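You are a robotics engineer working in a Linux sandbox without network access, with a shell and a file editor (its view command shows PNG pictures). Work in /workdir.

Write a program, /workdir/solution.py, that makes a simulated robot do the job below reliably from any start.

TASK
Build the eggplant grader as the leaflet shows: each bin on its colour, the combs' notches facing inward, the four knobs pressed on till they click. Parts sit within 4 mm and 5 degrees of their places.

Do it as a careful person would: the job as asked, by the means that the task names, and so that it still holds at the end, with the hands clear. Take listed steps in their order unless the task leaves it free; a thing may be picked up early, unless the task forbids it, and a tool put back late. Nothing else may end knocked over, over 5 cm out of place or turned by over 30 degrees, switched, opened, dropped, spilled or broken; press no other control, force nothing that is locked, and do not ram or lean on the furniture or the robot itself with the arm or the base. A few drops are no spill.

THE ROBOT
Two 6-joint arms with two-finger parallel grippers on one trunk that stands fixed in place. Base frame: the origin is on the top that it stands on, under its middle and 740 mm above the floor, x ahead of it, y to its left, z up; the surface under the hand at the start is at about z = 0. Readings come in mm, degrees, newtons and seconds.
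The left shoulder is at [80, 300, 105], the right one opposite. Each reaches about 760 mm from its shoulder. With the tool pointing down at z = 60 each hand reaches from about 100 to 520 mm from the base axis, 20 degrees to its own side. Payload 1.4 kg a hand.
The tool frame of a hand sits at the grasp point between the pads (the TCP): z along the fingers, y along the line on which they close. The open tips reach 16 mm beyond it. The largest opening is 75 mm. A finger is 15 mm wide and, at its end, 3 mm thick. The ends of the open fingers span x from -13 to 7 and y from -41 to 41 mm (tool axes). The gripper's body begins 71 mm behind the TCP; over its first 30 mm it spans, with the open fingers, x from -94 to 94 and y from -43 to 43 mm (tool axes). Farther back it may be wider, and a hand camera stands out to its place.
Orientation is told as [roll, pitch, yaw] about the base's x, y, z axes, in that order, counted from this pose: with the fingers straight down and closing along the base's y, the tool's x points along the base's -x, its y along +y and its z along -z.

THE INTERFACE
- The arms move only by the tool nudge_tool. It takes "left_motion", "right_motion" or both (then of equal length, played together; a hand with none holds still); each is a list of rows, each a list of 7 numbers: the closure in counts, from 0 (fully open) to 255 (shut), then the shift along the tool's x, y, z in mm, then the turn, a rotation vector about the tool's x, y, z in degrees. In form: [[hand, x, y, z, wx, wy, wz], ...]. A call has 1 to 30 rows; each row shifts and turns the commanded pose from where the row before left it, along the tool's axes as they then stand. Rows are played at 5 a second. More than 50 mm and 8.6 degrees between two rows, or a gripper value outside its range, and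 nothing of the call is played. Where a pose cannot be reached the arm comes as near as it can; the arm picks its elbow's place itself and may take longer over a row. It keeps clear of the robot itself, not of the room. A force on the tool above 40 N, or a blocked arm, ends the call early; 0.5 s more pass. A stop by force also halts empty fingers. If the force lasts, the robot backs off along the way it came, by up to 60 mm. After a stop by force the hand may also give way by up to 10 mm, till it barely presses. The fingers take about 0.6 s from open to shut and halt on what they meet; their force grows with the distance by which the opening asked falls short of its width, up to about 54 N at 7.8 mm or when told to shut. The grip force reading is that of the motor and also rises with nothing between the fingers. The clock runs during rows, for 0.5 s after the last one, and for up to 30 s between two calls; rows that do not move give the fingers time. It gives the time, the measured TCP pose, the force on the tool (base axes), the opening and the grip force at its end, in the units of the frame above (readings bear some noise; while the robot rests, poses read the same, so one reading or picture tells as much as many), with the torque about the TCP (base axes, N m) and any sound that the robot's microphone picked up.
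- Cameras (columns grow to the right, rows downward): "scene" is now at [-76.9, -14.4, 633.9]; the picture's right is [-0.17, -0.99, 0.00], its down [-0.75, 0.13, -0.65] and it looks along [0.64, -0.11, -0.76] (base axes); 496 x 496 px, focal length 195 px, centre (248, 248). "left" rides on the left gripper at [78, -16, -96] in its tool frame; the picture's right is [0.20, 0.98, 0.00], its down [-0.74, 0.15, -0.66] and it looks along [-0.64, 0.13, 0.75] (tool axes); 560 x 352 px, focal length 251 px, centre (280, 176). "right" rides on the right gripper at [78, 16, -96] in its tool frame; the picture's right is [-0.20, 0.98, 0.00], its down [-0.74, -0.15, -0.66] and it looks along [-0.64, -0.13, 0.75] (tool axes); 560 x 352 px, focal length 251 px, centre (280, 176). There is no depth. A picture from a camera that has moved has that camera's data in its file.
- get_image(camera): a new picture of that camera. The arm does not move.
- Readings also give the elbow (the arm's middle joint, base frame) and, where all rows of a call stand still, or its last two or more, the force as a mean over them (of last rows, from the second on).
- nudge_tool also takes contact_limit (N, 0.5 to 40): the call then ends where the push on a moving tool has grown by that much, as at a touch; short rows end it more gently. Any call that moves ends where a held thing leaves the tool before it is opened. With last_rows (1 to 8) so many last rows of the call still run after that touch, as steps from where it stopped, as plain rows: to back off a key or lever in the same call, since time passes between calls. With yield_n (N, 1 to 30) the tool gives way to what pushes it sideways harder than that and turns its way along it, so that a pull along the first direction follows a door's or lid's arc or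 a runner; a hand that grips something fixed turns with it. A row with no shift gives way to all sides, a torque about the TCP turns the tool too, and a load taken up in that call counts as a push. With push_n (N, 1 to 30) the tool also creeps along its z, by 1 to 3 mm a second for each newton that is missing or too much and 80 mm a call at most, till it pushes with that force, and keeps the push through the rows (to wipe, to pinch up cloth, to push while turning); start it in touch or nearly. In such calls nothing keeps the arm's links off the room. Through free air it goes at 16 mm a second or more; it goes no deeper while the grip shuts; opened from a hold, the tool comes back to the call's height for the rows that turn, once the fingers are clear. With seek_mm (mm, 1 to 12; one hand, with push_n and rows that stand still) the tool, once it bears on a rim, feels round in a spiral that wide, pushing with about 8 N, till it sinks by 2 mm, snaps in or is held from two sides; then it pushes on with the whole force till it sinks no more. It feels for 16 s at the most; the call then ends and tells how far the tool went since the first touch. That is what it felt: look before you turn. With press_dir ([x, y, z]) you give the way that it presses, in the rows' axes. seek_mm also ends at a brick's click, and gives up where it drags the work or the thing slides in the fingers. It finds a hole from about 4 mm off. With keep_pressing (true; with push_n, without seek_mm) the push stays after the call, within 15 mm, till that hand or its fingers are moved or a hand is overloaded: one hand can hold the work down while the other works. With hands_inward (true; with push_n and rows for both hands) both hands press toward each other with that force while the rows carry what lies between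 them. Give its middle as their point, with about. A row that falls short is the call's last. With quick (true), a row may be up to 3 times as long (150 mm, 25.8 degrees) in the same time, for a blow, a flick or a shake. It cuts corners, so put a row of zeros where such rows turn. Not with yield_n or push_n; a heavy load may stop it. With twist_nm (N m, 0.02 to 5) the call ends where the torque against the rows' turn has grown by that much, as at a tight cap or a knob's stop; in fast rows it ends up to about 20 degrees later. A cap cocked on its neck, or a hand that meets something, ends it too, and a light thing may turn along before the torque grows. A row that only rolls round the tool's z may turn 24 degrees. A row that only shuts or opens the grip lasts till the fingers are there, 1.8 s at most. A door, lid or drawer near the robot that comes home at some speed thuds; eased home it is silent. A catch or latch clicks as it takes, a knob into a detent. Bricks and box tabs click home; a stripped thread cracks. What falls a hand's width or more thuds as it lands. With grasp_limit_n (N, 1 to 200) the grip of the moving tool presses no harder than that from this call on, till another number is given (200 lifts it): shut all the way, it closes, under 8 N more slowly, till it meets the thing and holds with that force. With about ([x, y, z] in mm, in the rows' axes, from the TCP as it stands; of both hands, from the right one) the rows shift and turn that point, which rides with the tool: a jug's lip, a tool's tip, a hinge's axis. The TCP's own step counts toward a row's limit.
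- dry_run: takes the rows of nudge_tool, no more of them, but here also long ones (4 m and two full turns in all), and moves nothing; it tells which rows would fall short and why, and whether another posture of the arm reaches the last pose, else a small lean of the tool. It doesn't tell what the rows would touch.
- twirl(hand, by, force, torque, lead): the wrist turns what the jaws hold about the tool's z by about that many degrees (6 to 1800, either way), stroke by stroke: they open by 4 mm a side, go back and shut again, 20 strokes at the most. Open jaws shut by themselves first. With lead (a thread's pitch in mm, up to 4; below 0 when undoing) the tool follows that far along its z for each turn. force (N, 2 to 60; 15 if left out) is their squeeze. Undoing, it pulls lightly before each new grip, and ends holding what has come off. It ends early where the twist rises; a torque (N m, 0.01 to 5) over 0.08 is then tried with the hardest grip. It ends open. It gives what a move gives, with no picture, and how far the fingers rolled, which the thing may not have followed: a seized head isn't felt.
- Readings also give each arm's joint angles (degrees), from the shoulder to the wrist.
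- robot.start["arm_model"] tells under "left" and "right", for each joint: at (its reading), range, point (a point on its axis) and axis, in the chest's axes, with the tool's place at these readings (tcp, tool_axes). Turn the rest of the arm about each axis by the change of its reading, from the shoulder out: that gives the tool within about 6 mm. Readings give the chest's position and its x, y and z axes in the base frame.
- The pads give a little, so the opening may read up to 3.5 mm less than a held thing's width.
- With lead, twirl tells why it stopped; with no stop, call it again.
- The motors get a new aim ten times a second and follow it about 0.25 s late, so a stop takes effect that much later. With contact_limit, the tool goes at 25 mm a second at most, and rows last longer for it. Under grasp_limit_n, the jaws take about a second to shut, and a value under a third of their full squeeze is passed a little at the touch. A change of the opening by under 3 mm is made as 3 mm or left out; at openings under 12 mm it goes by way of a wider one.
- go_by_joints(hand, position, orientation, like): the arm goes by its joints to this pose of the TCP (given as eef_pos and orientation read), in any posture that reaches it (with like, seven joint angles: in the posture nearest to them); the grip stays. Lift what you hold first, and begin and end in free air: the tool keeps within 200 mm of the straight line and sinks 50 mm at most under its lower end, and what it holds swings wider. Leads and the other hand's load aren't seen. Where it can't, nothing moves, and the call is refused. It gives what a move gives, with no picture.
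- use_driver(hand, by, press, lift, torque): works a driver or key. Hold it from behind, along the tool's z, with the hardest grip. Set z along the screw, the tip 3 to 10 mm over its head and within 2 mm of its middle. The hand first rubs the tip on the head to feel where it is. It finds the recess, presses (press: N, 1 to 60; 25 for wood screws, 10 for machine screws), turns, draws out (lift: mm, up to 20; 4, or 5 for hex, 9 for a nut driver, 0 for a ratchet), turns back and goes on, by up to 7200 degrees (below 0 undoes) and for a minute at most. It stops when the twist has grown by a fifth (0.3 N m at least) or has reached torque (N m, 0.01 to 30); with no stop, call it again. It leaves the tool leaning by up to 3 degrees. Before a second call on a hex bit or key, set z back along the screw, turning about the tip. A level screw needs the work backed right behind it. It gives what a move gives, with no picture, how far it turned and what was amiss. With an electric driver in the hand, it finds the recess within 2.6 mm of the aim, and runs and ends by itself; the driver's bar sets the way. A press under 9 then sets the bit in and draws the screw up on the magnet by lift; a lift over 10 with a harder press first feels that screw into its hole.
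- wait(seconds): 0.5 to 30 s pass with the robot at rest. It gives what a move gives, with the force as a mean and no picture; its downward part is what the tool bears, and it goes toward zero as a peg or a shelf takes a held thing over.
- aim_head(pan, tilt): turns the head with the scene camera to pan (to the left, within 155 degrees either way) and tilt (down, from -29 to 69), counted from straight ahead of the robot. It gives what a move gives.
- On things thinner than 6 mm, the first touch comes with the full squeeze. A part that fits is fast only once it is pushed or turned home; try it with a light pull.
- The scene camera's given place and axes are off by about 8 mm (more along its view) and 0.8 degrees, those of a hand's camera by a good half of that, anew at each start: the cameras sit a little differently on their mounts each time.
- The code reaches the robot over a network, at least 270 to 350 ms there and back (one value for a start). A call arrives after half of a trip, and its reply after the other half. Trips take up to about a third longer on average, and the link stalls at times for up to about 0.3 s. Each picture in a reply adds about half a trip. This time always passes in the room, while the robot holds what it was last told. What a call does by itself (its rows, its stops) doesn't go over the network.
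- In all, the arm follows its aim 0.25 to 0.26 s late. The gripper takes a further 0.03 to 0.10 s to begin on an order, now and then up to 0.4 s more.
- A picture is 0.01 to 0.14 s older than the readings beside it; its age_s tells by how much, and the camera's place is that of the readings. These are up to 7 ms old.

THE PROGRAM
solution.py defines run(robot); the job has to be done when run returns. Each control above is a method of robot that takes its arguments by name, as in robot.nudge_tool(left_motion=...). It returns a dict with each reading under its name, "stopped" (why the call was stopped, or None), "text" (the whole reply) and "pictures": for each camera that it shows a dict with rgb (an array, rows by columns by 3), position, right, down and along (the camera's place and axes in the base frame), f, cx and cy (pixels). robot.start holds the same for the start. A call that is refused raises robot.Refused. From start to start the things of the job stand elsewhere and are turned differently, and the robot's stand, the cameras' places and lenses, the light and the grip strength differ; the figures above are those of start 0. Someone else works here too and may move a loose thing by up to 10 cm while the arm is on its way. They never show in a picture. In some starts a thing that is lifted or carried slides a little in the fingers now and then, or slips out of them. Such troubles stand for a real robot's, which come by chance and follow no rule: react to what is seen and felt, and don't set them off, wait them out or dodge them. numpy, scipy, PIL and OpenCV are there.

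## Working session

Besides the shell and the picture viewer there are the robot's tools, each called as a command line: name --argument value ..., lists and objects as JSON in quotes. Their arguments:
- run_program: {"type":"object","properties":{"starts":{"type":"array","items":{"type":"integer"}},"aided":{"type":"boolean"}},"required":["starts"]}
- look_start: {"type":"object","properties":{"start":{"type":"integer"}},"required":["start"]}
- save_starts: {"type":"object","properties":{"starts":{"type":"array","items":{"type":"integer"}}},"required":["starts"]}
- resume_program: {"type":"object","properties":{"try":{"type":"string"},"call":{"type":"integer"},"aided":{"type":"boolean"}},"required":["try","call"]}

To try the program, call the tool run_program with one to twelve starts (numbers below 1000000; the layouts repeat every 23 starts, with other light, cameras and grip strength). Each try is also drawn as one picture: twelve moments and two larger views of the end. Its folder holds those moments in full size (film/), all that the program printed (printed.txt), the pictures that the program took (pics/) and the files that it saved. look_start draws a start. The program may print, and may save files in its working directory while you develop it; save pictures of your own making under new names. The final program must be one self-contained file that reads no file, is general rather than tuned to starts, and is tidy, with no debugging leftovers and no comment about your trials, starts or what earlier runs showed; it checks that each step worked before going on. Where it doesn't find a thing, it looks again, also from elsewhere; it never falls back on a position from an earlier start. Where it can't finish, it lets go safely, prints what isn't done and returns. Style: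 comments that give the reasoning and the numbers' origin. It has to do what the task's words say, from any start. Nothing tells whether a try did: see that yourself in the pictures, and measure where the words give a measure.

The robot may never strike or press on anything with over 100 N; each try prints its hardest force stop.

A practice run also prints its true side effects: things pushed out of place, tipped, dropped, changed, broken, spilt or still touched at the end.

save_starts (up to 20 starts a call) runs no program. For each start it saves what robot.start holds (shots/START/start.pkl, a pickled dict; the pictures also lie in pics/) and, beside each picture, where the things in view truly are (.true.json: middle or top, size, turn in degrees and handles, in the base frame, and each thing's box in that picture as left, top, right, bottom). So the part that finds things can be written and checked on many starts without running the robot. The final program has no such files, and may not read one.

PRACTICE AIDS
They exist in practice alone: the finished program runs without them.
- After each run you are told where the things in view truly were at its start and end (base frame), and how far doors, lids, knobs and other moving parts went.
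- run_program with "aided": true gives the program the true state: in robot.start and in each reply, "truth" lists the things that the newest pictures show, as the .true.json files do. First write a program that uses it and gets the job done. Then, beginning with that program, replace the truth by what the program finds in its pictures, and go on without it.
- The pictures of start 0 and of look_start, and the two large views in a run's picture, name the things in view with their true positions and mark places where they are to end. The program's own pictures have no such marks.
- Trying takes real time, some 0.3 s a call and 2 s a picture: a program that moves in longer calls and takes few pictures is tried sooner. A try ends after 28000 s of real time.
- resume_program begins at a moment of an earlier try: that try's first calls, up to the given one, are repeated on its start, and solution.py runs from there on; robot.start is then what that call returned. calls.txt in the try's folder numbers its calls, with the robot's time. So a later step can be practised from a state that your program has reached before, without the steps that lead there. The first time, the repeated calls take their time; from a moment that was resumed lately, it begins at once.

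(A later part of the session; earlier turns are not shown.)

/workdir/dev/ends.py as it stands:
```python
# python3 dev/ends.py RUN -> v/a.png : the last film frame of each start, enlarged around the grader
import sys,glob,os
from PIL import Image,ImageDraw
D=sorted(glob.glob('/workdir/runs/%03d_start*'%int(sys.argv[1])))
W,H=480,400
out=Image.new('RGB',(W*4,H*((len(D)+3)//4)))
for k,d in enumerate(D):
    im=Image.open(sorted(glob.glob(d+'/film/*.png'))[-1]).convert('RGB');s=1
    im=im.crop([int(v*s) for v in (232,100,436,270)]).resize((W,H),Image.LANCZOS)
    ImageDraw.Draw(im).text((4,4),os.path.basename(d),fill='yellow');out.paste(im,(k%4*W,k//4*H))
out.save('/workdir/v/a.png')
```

```bash
cd /workdir && cat dev/p50_arm.py
```

```text
# ---------------------------------------------------------------------------
# An arm: where its tool truly is, and how to get it somewhere
# ---------------------------------------------------------------------------

# The true joint angles differ from the read ones (degrees; from pictures of a known board) by
JOINT_OFFSET = [2.0, 2.0, 2.0, 3.0, 2.5, 3.0]        # a fixed amount,
SAG = np.array([0, 0.06, 0.16, 0.15, 0.4, 0.4])      # this much for each N m of weight,
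DRIFT = np.array([0.15, 0.15, 0.2, 0.25, 0.2, 0.25])  # a rest that changes with the posture,
PLAY = np.array([0.12, 0.03, 0.03, 0.04, 0.06, 0.08])  # and backlash, anew after each move.
LINK_MASSES = (1.4, 1.0, 0.5, 0.9)                   # kg: upper arm, forearm, wrist, hand
FRICTION_LAG = [0.2, 0.35, 0.35, 0.4, 0.3, 0.3]      # degrees that a joint trails its command
MOST_LEAD = np.array([0.5, 0.6, 0.7, 1.0, 0.8, 1.0])  # degrees that may be learnt on top of that
STIFFNESS = np.radians([80, 80, 80, 10, 10, 10])     # N m a degree, from pressing on the table
PUSH_STEP = 2.5                                      # N a row: the joints keep pace with each other
LEAST_PUSH = 8.0                                     # N: a smaller force reading may be the joints' friction
SLIP = np.array([1, 0.1, 1, 0.2, 1, 0.2])            # a held thing slides along the pads (tool axes)
PIVOT = np.array([0.2, 0.05, 0.2, 0.2, 1.5, 0.2])    # but a light touch only turns it between them


class Mishap(Exception):
    """A step did not go as planned."""


def weight_moments(hand, q):
    """Moment of the arm's own weight about each joint (N m)."""
    T, points, axes = chain(hand, q)
    centres = [points[1:3].mean(0), points[2:4].mean(0), points[3], apply(T, (-44, 0, -110))]
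    moments = np.zeros(6)
    for centre, mass, last in zip(centres, LINK_MASSES, (1, 2, 3, 5)):
        about = np.cross(centre - points, -9.81e-3 * mass * UP)
        moments[:last + 1] += (about * axes).sum(1)[:last + 1]
    return moments


class Arm:
    """Joint angles are the true ones unless they are called read."""

    def __init__(self, robot, belief, hand, on_reply):
        self.robot, self.belief, self.name, self.on_reply = robot, belief, hand, on_reply
        self.picture = Picture(robot.start["pictures"][hand])
        self.command = read_pose(robot.start, hand)
        self.command_known = False
        self.given_mount = inv(self.command) @ self.picture.camera
        self.read = read_joints(robot.start, hand)
        self.closure = 0
        self.held, self.held_width = None, 0.0
        self.offset = belief.add(JOINT_OFFSET)
        self.sag = belief.add(0.6 * SAG + 0.03)
        self.foot = belief.add([4, 4, 5, 0.8, 0.8, 0])
        self.drift = belief.add(DRIFT)
        self.play = belief.add(PLAY)
        self.tool = belief.add([0.7, 0.7, 1.5, 0.15, 0.15, 0.15])
        self.mount = belief.add([3, 3, 6, 0.5, 0.5, 0.5])        # as the interface tells
        self.lead = np.zeros(6)                                  # what the command needs on top
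        self.lag = np.array(FRICTION_LAG)
        self.lift = self.lifting = 0.0                           # upward force of the fingers: wanted, commanded
        self.note(robot.start)

    # --- where it is

    def note(self, reading):
        self._note_pose(read_pose(reading, self.name), read_joints(reading, self.name))
        self.width = reading[self.name + "_width"]
        self.force = np.array(reading[self.name + "_wrist_force"], float)

    def note_picture(self, picture):
        self.picture = picture
        self._note_pose(picture.camera @ inv(self.given_mount), self.read)

    def _note_pose(self, T, otherwise):
        read = ik(self.name, T)                                  # finer than the angles' own reading
        if np.isnan(read).any():
            read = otherwise
        moved = np.abs(read - self.read).max()
        if moved > 0.2:
            self.belief.fade(self.drift, np.exp(-(moved / 40) ** 1.5), DRIFT)
            self.belief.fade(self.play, np.exp(-moved), PLAY)
            if self.held:
                self.held.loosen(SLIP * min(0.08 + 0.02 * moved, 0.6))
        self.read, self.moments = read, weight_moments(self.name, read)

    def error(self, x, moments):
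        return x[self.offset] + x[self.drift] + x[self.play] + (SAG + x[self.sag]) * moments

    def joints(self, x=None):
        return self.read + self.error(self.belief.x if x is None else x, self.moments)

    def flange(self, x=None):
        return twist((self.belief.x if x is None else x)[self.tool])

    def root(self, x=None):
        axis = pose(ARM_AXIS[self.name])
        return axis @ twist((self.belief.x if x is None else x)[self.foot]) @ inv(axis)

    def pose(self, x=None):
        return self.root(x) @ fk(self.name, self.joints(x)) @ self.flange(x)

    def chain(self, q):
        """As chain(), with all that is known about this arm."""
        root, (T, points, axes) = self.root(), chain(self.name, q)
        return root @ T @ self.flange(), apply(root, points), axes @ root[:3, :3].T

    def lens(self, x=None):
        """The camera in the tool's axes."""
        return self.given_mount @ twist((self.belief.x if x is None else x)[self.mount])

    def camera(self, x=None):
        return self.pose(x) @ self.lens(x)

    def used(self):
        return np.r_[self.offset, self.sag, self.foot, self.drift, self.play, self.tool, self.mount]

    def shake(self, share=1.0):
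        self.belief.loosen(self.drift, share * DRIFT)

    def solve(self, T):
        return ik(self.name, inv(self.root()) @ T @ inv(self.flange()))

    def gripping(self):
        return self.width > self.held_width / 2

    def opening(self):
        return round(4 * float(self.width)) / 4

    @contextmanager
    def imagined_at(self, q):
        """For as long as this lasts, believe that the joints are at q."""
        read, self.read = self.read, self.read + q - self.joints()
        try:
            yield
        finally:
            self.read = read

    def balls(self):
        """Balls that cover the arm as it stands, in the base frame: links first, fingers last."""
        hand = hand_balls(self.name, self.opening())
        return np.r_[link_balls(*self.chain(self.joints())[1:]),
                     np.c_[apply(self.pose(), hand[:, :3]), hand[:, 3]]]

    # --- moving

    def _send(self, rows, **options):
        """Play rows; false if they were cut short."""
        for first in range(0, len(rows), 30):
            reply = self.robot.nudge_tool(**{self.name + "_motion": rows[first:first + 30]}, **options)
            self.on_reply(reply)
            cut_short = reply["stopped"] or "out of reach" in reply["text"]
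            if cut_short:
                # If the tool still pushes, the command lies far beyond it: the hand would drop there on opening.
                self.lifting = -self.force[2] if self.force[2] > LEAST_PUSH else max(self.lifting, 0.0)
                self.command, self.command_known = fk(self.name, self.read + self._giving(self.read, self.lifting)), False
                self._fix_command()
            if self.held and not self.gripping():
                raise Mishap(f"the {self.held.name} slipped out")
            if cut_short:
                return False
        return True

    def _row(self, step=np.eye(4)):
        return [self.closure] + untwist(step).tolist()

    def _giving(self, q, lifting):
        """Degrees by which the joints give under an upward force of the fingers."""
        T, points, axes = chain(self.name, q)
        return (np.cross(apply(T, PINCH * UP) - points, lifting * UP) * axes).sum(1) / 1000 / STIFFNESS

    def _follow(self, path, **options):
        """Lead the joints along a path, ahead of it by what friction and load hold them back."""
        rows, before = [], self.joints()
        for q in path:
            read = q - self.error(self.belief.x, weight_moments(self.name, q))
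            way = np.tanh((q - before) / 0.1)
            before = np.clip(before, q - 0.5, q + 0.5)
            self.lifting += np.clip(self.lift - self.lifting, -PUSH_STEP, PUSH_STEP)
            ahead = self.lead + self.lag * way + self._giving(q, self.lifting)
            start, self.command = self.command, fk(self.name, read + ahead)
            shift, angle = gap(start, self.command)
            count = int(max(shift / 45, angle / 8)) + 1          # a row may have 50 mm and 8.6 degrees
            poses = [blend(start, self.command, k / count) for k in range(count + 1)]
            rows += [self._row(inv(a) @ b) for a, b in zip(poses, poses[1:])]
        return self._send(rows + [self._row()] * 2, **options), read - self.read, way

    def _learn(self, short, way):
        """Free joints need under a degree.  If they seem to need more, the command is not what it is taken for:
        steps add up their rounding, and the robot cuts small ones short near its body without a word."""
        self.command_known &= np.abs(short).max() < 1.5 and (np.abs(self.lead + 0.45 * short) < MOST_LEAD).all()
        short = np.clip(short, -1, 1)
        self.lead = np.clip(self.lead + 0.45 * short, -MOST_LEAD, MOST_LEAD)
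        self.lag = np.clip(self.lag + 0.1 * short * way, 0.1, 0.5)

    def _fix_command(self):
        """Rows are steps from the command, so it has to be known; go_by_joints sets it outright, and ends any push."""
        lifting = max(self.lifting, 0.0)
        T = fk(self.name, self.read + self._giving(self.read, lifting))
        angles = Rotation.from_matrix(T[:3, :3] @ DOWN).as_euler("xyz", degrees=True)
        with suppress(self.robot.Refused):
            self.on_reply(self.robot.go_by_joints(hand=self.name, position=T[:3, 3].tolist(), orientation=angles.tolist()))
            self.command, self.command_known, self.lead, self.lifting = T, True, np.zeros(6), lifting

    def run_through(self, corners):
        """Go along straight lines in joint space, through free air.  False if it does not get there."""
        if not self.command_known:
            self._fix_command()
        path, start = [], self.joints()
        for end in corners:
            # Gently off and gently to rest, so that the arm doesn't cut corners or shake its load
            count = int(np.ceil(1.4 * max(sweep(self.name, start, end) / 36, np.abs(end - start).max() / 7)))
            shares = 0.5 - 0.5 * np.cos(np.pi * np.arange(1, count + 2) / (count + 1))
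            path += [start + s * (end - start) for s in shares]
            start = end
        done, short, way = self._follow(path)
        if done:
            self._learn(short, way)
        return done and np.abs(short).max() < 2

    def go(self, T, step=10.0, free=True, **options):
        """Take the tool straight to T, by step mm a row.  Unless free, it may be held back."""
        start = self.pose()
        shift, angle = gap(start, T)
        count = int(max(shift / step, angle * 4 / step, abs(self.lift - self.lifting) / PUSH_STEP)) + 1
        path = self.solve(np.array([blend(start, T, k / count) for k in range(1, count + 1)]))
        if joint_room(path).min() < -3:
            return False
        done, short, way = self._follow(path, **options)
        if done and free:
            self._learn(short, way)
        return done

    def settle(self, T, within, tries=4):
        """Go to T, and again while friction leaves the tool farther off than within.  Gives how far (mm)."""
        for _ in range(tries):
            done = self.go(T)
            shift, angle = gap(self.pose(), T)
            if not done or max(shift, 1.5 * angle) < within:
                break
        return shift

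    def open_to(self, opening):
        closure = int(round(255 * (1 - opening / FULL_OPENING)))
        if closure != self.closure:
            self.closure = closure
            self._send([self._row()] * 3)


def sweep(hand, a, b):
    """About how far the tool, or what it holds, goes between two sets of joint angles (mm)."""
    T = fk(hand, np.linspace(a, b, 6))
    return sum(shift + 1.5 * angle for shift, angle in map(gap, T, T[1:]))
```

```bash
cd /workdir && cat dev/p60_world.py; cat dev/t_feel2.py; cat dev/t_jam.py
```

```text
# ---------------------------------------------------------------------------
# The world: looking at things and finding them
# ---------------------------------------------------------------------------

TABLE_AREA = ((0, 760), (-720, 580))       # where things are searched for
FARTHEST = 650.0                           # from an arm's axis: beyond that no hand gets down to the table
FOUND_SCORE = 0.42                         # of a search; a plain view scores 0.7 and more
GOOD_SHARE = 0.55                          # of a thing's edges; a plain view shows 0.7 and more
CLOSE_VIEW = 0.6                           # pixels a mm
ASTRAY = spread(3, 3, 3, 2)                # how far off its seat a part lies that has caught on the rim


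class World:
    def __init__(self, robot):
        self.robot = robot
        self.belief = Belief()
        self.head = Head(self.belief, robot.start)
        self.arms = [Arm(robot, self.belief, hand, self.note) for hand in HANDS]
        self.things = []
        self.at_work = []                  # the things that the step under way depends on
        self.decoys = []                   # (name, place) of what looked like a thing but was not
        self.clicks = 0                    # how many have been heard
        self.time = robot.start["t"]
        self.stand = stand_shape()
        self.random = np.random.default_rng(0)

    def add(self, kind, *args, **options):
        self.things.append(kind(self.belief, *args, **options))
        return self.things[-1]

    def note(self, reply):
        self.time = reply["t"]
        self.clicks += bool(re.search("heard.*(snap|click)", reply["text"]))
        for arm in self.arms:
            arm.note(reply)

    def other(self, arm):
        return self.arms[arm is self.arms[0]]

    def known(self):
        return [thing for thing in self.things if thing.found()]

    def family(self, thing):
        return [thing] + [t for child in self.things if child.parent is thing for t in self.family(child)]

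    def save(self):
        return self.belief.x.copy(), self.belief.P.copy(), [(t.parent, t.anchor, t.viewpoints) for t in self.things]

    def restore(self, saved):
        self.belief.x, self.belief.P = saved[0].copy(), saved[1].copy()
        for thing, state in zip(self.things, saved[2]):
            thing.parent, thing.anchor, thing.viewpoints = state

    # --- what a camera should see

    def _owners(self):
        return self.known() + self.arms

    def _shapes(self):
        return [t.shape for t in self.known()] + [gripper_shape(arm.opening()) for arm in self.arms] + [self.stand]

    def _poses(self):
        return np.array([owner.pose() for owner in self._owners()] + [np.eye(4)])

    def bodies(self, eye):
        """All that is known, as (shape, pose in the camera)."""
        return list(zip(self._shapes(), inv(eye.camera()) @ self._poses()))

    def blinds(self, eye):
        """The balls of the arms (up to the hands' bodies) that hide things from a camera, in its axes."""
        balls = np.concatenate([arm.balls()[:LINK_BALLS + 7 * (arm is not eye)] for arm in self.arms])
        balls[:, :3] = apply(inv(eye.camera()), balls[:, :3])
        return balls[np.linalg.norm(balls[:, :3], axis=1) > balls[:, 3] + 10]

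    def numbers(self, things):
        owners = self._owners()
        return [owners.index(t) for t in things]

    def outline(self, eye, things):
        return Outline(eye.picture, self.bodies(eye), self.numbers(things), self.blinds(eye))

    def magnification(self, eye, T):
        """Pixels a mm for a thing at T."""
        return eye.picture.f / np.linalg.norm(eye.camera()[:3, 3] - T[:3, 3])

    def _viewpoint(self, eye, thing):
        return (inv(thing.pose()) @ eye.camera())[:3, 3]

    def _novelty(self, eye, thing):
        """Pictures from the same side err alike, so each further one is worth less."""
        here = self._viewpoint(eye, thing)
        return 1 / (1 + sum(np.linalg.norm(here - there) < 25 for there in thing.viewpoints[-12:])) ** 0.8

    # --- measuring

    def snap(self, eye):
        eye.note_picture(Picture(self.robot.get_image(camera=eye.name)["pictures"][eye.name]))

    def measure(self, eye, things, blur=12.0, guess=None):
        """Fit things to the eye's picture and believe it.  Gives support(things), as of a Fit.

        guess(place, size) may tell where the fit begins; place(w) is the first thing's pose in the camera.
        """
        belief, wanted, poses = self.belief, self.numbers(things), self._poses()
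        moving = list(things) + [eye] * (eye in self.arms)

        def place(x):
            poses[self.numbers(moving)] = [owner.pose(x) for owner in moving]
            return inv(eye.camera(x)) @ poses

        before = place(belief.x)
        D = belief.directions(lambda x: np.concatenate([difference(*pair) for pair in
                                                        zip(place(x)[wanted], before[wanted])]), uses(eye, *things))
        w = guess(lambda v: place(belief.x + D @ v)[wanted[0]], D.shape[1]) if guess else np.zeros(D.shape[1])
        worth = np.zeros(len(poses))
        worth[wanted] = [1.0 if thing is eye else self._novelty(eye, thing) for thing in things]
        fit = Fit(eye.picture, self._shapes(), worth, self.blinds(eye), lambda v: place(belief.x + D @ v), w, blur)
        belief.take(D, fit.w, fit.cov)
        return lambda some=things: fit.support(self.numbers(some))

    def best_of(self, attempts, least, enough=0.85):
        """Make attempts, each from the present belief, and keep the one that gives the most.

        Gives that much.  If it is no more than least, the belief stays as it was.
        """
        saved = best = self.save()
        most = 0.0
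        for attempt in attempts:
            value = attempt()
            if value > max(most, least):
                best = self.save()
            most = max(most, value)
            self.restore(saved)
            if most > enough:
                break
        self.restore(best)
        return most

    def sight_fingers(self, arm):
        """Learn from the fingers in a picture how the hand's camera sits on its mount."""
        def attempt():
            return self.measure(arm, [arm], 8.0, lambda _, size: 0.9 * self.random.normal(size=size))()[1]

        self.snap(arm)
        return self.best_of([attempt] * 8, GOOD_SHARE) > GOOD_SHARE

    def align(self, eye, thing):
        """Measure a thing that may lie far from where the picture should show it.  Gives its share."""
        def attempt():
            count, share = self.measure(eye, family, 6.0, lambda place, size: best_guess(
                eye.picture, self._marks(thing), place, size, self.random))()
            return share * (count >= 10)

        family = self.family(thing)
        return self.best_of([attempt] * 3, GOOD_SHARE, 0.7)

    def look(self, eye):
        self.snap(eye)
        self.study(eye)

    def study(self, eye):
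        """Learn from the eye's picture about all things in it, and notice those that have moved."""
        known = self.known()
        if not known:
            return
        counts = np.bincount(self.outline(eye, known).body, minlength=len(known))
        for thing in known:
            thing.seen = 0.0
        things = [t for t, count in zip(known, counts) if count >= 10]
        if not things:
            return
        saved = self.save()
        support = self.measure(eye, things)
        if support()[1] < GOOD_SHARE:              # perhaps it is the camera that is elsewhere
            first = self.save()
            self.restore(saved)
            eye.shake(4)
            shaken, second = self.save(), self.measure(eye, things)
            if second()[1] > support()[1] + 0.1:
                support, saved = second, shaken
            else:
                self.restore(first)
        shares = {t: support([t]) for t in things}
        doubtful = [t for t in things if shares[t][1] < GOOD_SHARE]
        if doubtful:
            self.restore(saved)
            if len(doubtful) < len(things):
                self.measure(eye, [t for t in things if t not in doubtful])
        for thing in things:
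            count, share = shares[thing]
            close = self.magnification(eye, thing.pose()) > CLOSE_VIEW
            if thing in doubtful and thing in self.at_work and count >= 10 and close:
                share = self._look_closer(eye, thing)
            thing.seen = share * (share > 0.45 and count >= 10)
            thing.missed = share < 0.3 and count >= 20 and close or thing.missed and not thing.seen
            if thing.seen:
                thing.viewpoints.append(self._viewpoint(eye, thing))

    def _look_closer(self, eye, thing):
        """Try whether a thing has slipped or been moved.  Gives the share of its edges found."""
        def loosened(what, *unsure):
            what.loosen(*unsure)
            return self.measure(eye, self.family(what))()[1] - 0.12

        def searched():
            return self.find(eye, root, reach=150) - 0.15

        root = thing.root()
        attempts = [lambda: self.measure(eye, [thing])()[1]]
        if thing.parent in self.arms:
            attempts.append(lambda: loosened(thing, SLIP * [1.5, 5, 1.5, 5, 5, 5], 6.0))
        elif thing.parent:
            attempts.append(lambda: loosened(thing, spread(4, 3, 2, 2)))
        if not root.parent:
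            attempts.append(lambda: loosened(root, spread(5, 0, 0, 3)))
        if not isinstance(root, Part):             # a part may lie on something, which one picture does not tell
            attempts.append(searched)
        return self.best_of(attempts, 0.4, GOOD_SHARE)

    # --- searching

    def _marks(self, thing):
        """The marks of a thing and of what lies on it, in its axes."""
        marks = [(paint, heights, *np.array(pair, float)) for paint, heights, *pair in thing.shape.marks]
        return marks + [(paint, heights, *apply(child.relative(), pair)) for child in self.things
                        if child.parent is thing for paint, heights, *pair in self._marks(child)]

    def _hidden(self, eye, family):
        """Gives hidden(paint, height): the pixels where other things may hide or mimic such a mark."""
        picture, to_camera = eye.picture, inv(eye.camera())
        robot = np.zeros((picture.height, picture.width), np.uint8)
        for ball in self.blinds(eye):
            if ball[2] > ball[3] / 2:
                cv2.fillConvexPoly(robot, picture.silhouette(ball[:3] + ball[3] * BALL_CORNERS), 1)
        owners = self.known() + [None] * 3
        solids = [(owner, paint, apply(T, corners))
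                  for owner, shape, T in zip(owners, self._shapes(), self._poses()) if owner not in family
                  for corners, paint in zip(shape.corners, shape.paints)]

        def hidden(paint, height):
            mask = robot.copy()
            for owner, other, corners in solids:
                if owner is None or TONE[other] == TONE[PAINT[paint]] or corners[:, 2].max() > height + 15:
                    seen = apply(to_camera, corners)
                    if seen[:, 2].max() > 10:
                        cv2.fillConvexPoly(mask, picture.silhouette(seen), 1)
            return cv2.dilate(mask, np.ones((5, 5), np.uint8)) > 0

        return hidden

    def candidates(self, eye, thing, reach=None):
        """Search the eye's picture for a thing on the table, with what lies on it: [(score, pose)]."""
        height = -thing.shape.low[2]
        marks = [(paint, heights, on + height * UP, beside + height * UP) for paint, heights, on, beside in self._marks(thing)]
        area = [(c - reach, c + reach) for c in thing.pose()[:2, 3]] if reach else TABLE_AREA
        peaks = search(eye.picture, eye.camera(), marks, self._hidden(eye, self.family(thing)), area,
                       thing.grain, thing.period)

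        def doubt(x, y):
            return 0.2 * sum(name == thing.name and np.hypot(x - at[0], y - at[1]) < 40 for name, at in self.decoys)

        return [(score - doubt(x, y), flat(x, y, yaw, height)) for score, x, y, yaw in peaks
                if min(np.hypot(x - axis[0], y - axis[1]) for axis in ARM_AXIS.values()) < FARTHEST]

    def find(self, eye, thing, reach=None, least=0.5):
        """Search for a thing, and believe the best place.  Gives the share of its edges there, or 0.

        A place is rated by the mean of that share and the search's score, which has to exceed least.
        """
        def attempt(score, T):
            thing.put(None, T, spread(15, 0.1, 0.05, 6))
            blur = max(2.0, 1.5 * thing.grain * self.magnification(eye, T))
            count, share = self.measure(eye, self.family(thing), blur)()
            rating = (score + share) / 2 * (count >= 8 and share > 0.5)
            shares[rating] = share
            return rating

        shares = {}
        peaks = [peak for peak in self.candidates(eye, thing, reach) if peak[0] > max(FOUND_SCORE, 2 * least - 0.9)]
        rating = self.best_of([partial(attempt, *peak) for peak in peaks], least, 0.8)
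        if rating <= least:
            return 0.0
        thing.seen, thing.missed = shares[rating], False
        return thing.seen

    def verify(self, eye, thing):
        """Whether the eye's picture shows a thing well and whole enough to be sure of it, at or near its place."""
        family = self.family(thing)
        ends = apply(inv(eye.camera()) @ thing.pose(), thing.shape.hull()[::2])
        if self.magnification(eye, thing.pose()) < CLOSE_VIEW or eye.picture.inside(eye.picture.project(ends)).mean() < 0.5:
            return False

        def as_believed():
            count, share = self.measure(eye, family)()
            return share * (count >= 10)

        attempts = [as_believed, lambda: self.find(eye, thing, reach=80) - 0.03]
        return self.best_of(attempts, thing.proof, max(thing.proof, 0.75)) > thing.proof

    def verdict(self, eye, part, seat):
        """What the eye's picture tells of a part that is believed in its seat: 1 for, -1 against, 0 too little.

        It is against if the part's edges are not there, or fit clearly better outside the seat.
        Those at a bin's foot are left out: they lie in deep shade, and any raised pose fits them better.
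        """
        def loose(guess):
            part.loosen(ASTRAY)
            return self.measure(eye, [part], 5.0 if guess else 12.0, guess)()[1]

        def anywhere(_, size):
            return 0.8 * self.random.normal(size=size)

        if self.magnification(eye, part.pose()) < CLOSE_VIEW or len(self.outline(eye, [part]).body) < 45:
            return 0
        saved, shape = self.save(), part.shape
        part.shape = copy(shape)
        part.shape.rims = [rim for rim in shape.rims if rim[0][2] > 0]
        seated = self.measure(eye, [part], 4.0)()[1]
        self.restore(saved)
        best = self.best_of([partial(loose, guess) for guess in (None, anywhere, anywhere)], seated + 0.12)
        fits, part.shape = seat.holds(part.pose()), shape
        self.restore(saved)
        return -1 if not fits or max(seated, best) < 0.35 else int(max(seated, best) > GOOD_SHARE)
import glob,re,sys,numpy as np,collections
def vec(s): return np.array([float(v) for v in re.findall(r'-?\d+\.?\d*',s)])
def feel(l): return vec(re.search(r'err \[(.*?)\]',l).group(1))[2],vec(re.search(r'F \[(.*?)\]',l).group(1))[2]
C=collections.defaultdict(list)
for f in sorted(glob.glob('/workdir/runs/0[3-4][0-9]_start*/log.txt')):
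    run=f.split('/')[3]; L=open(f).read().split('\n'); cur='';go=None;end=None;hb=False;first=None
    for i,l in enumerate(L):
        if 'INSTALL' in l: cur='keeper' if 'keeper' in l else 'knob' if 'knob' in l else ''; first=None; end=None
        if not cur: continue
        if ' move ' in l and 'direct' not in l: cur=''
        if '    go ' in l:
            go=feel(l)
            if end is None: first=go[1]
        if 'hover' in l: end=int(re.search(r'hover (\d)',l).group(1)); hb=False
        if 'HELD BACK' in l: hb=True
        if 'ENDS IN' in l and end is not None:
            n=int(re.search(r'ENDS IN (\d)',l).group(1))
            C[cur,end,'HB' if hb else 'in' if n>end else 'out'].append((*go,go[1]-first,run,l.split()[0]))
for k in sorted(C):
    A=np.array([c[:3] for c in C[k]]);p=[0,10,50,90,97,100]
    print(k,len(A),'z',np.percentile(A[:,0],p).round(1),'F',np.percentile(A[:,1],p).round(1),'dF',np.percentile(A[:,2],p).round(1))
    if k[2]=='in': print('    ',[c for c in C[k] if c[1]>2.2])
import glob,sys,re
for f in sorted(glob.glob('/workdir/runs/%03d_start*/log.txt'%int(sys.argv[1]))):
    print('==',f.split('/')[3]); line=''
    for l in open(f):
        if 'JAM' not in l: continue
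        c=l.split()[0][1:]
        s=re.sub(r' +',' ',l.split('JAM')[1].strip()).replace('[ ','[').replace('.0,',',').replace('.0]',']').replace("'",'').replace('belief z','b').replace('keeper z','k').replace('tall c z','T').replace('short z','S').replace(' tilt ','t').replace('seated ','').replace(' eyes 2','').replace(', ',',')
        s=re.sub(r'(\d)\.\d(?=[ \]])',r'\1',s)
        if s.startswith('bad'):
            if line: print(line)
            line=c+' '+s
        else: line+=' | '+s.replace('share ','').replace('levelled','lev').replace('lifted','up')
    print(line)
```

```bash
cd /workdir && grep -n "_sink\|_insert\|_hover\|ends_in\|_seat\b\|def wrap\|HELD" dev/debug.py dev/sim.py | head -30; python3 dev/t_feel2.py; sed -n 200,235p dev/p65_grips.py
```

```text
dev/debug.py:52:def wrap_method(cls, name, after=None, before=None):
dev/debug.py:113:def _ends_in(s, r, T):
dev/debug.py:119:    wrap_method(Seat, 'ends_in', _ends_in)
dev/debug.py:120:    wrap_method(Fitter, '_sink', lambda f, r, part, arm, seat, end, miss: r and log('   HELD BACK', end, seat.miss(part.pose()).ravel()))
dev/debug.py:122:    wrap_method(Fitter, '_hover', lambda f, r, part, arm, seat, end, miss, eye: log('   hover', end, 'aim', miss[end], 'is', seat.miss(part.pose()).ravel()))
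('keeper', 0, 'HB') 19 z [3.5 3.8 5.2 6.1 6.6 6.8] F [0.8 1.1 2.3 4.8 5.3 5.6] dF [1.6 2.1 3.1 4.8 5.4 5.7]
('keeper', 0, 'in') 103 z [-1.8 -0.7  0.3  1.7  2.2  2.5] F [-1.7 -0.8  0.1  0.8  1.1  1.8] dF [-1.6 -0.7  0.6  1.6  2.1  2.2]
     []
('keeper', 0, 'out') 2 z [0.6 0.7 0.9 1.1 1.2 1.2] F [0.4 0.4 0.4 0.5 0.5 0.5] dF [-0.1 -0.1 -0.  -0.  -0.   0. ]
('keeper', 1, 'HB') 26 z [3.1 4.1 5.3 8.3 8.6 8.7] F [0.7 1.4 2.5 4.3 4.8 5.3] dF [1.1 1.9 2.7 5.  6.  6.4]
('keeper', 1, 'in') 101 z [-3.1 -1.   0.1  1.1  1.6  3. ] F [-1.4 -0.7 -0.1  0.7  1.   1.6] dF [-1.3 -0.8  0.3  1.4  2.   2.5]
     []
('knob', 0, 'HB') 63 z [5.4 5.8 6.2 6.8 8.  9.4] F [0.8 1.9 3.1 4.7 4.9 5.8] dF [0.3 1.6 3.2 5.  5.7 6.1]
('knob', 0, 'in') 193 z [-1.8 -0.9  0.3  1.4  2.2  3. ] F [-1.2 -0.1  0.4  1.2  1.6  3. ] dF [-1.9 -0.7  0.4  1.6  2.3  4.4]
     [(np.float64(0.7), np.float64(3.0), np.float64(4.4), '030_start70', '[814')]

    SPOTS = np.mgrid[-3:3.1:0.25, -3:3.1:0.25].reshape(2, -1).T

    def __init__(self, window):
        self.window, self.misses = window, 0
        self.odds = (1 + (self.SPOTS ** 2).sum(1)) ** -2.5      # pictures place it within a millimetre, mostly

    def _hits(self, landings):
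        return np.exp(-0.7 * cdist(landings / self.window, self.SPOTS / self.window) ** 3)

    def aim(self):
        return self.SPOTS[(self._hits(self.SPOTS) @ self.odds).argmax()]

    def failed(self, landing):
        self.odds = self.odds * (1 - 0.9 * self._hits(landing[None])[0])
        self.misses += 1
```

```bash
cd /workdir && python3 dev/ends.py 48 && ls -la v/a.png
```

```text
-rw-r--r-- 1 agent agent 1739124 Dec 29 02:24 v/a.png
```

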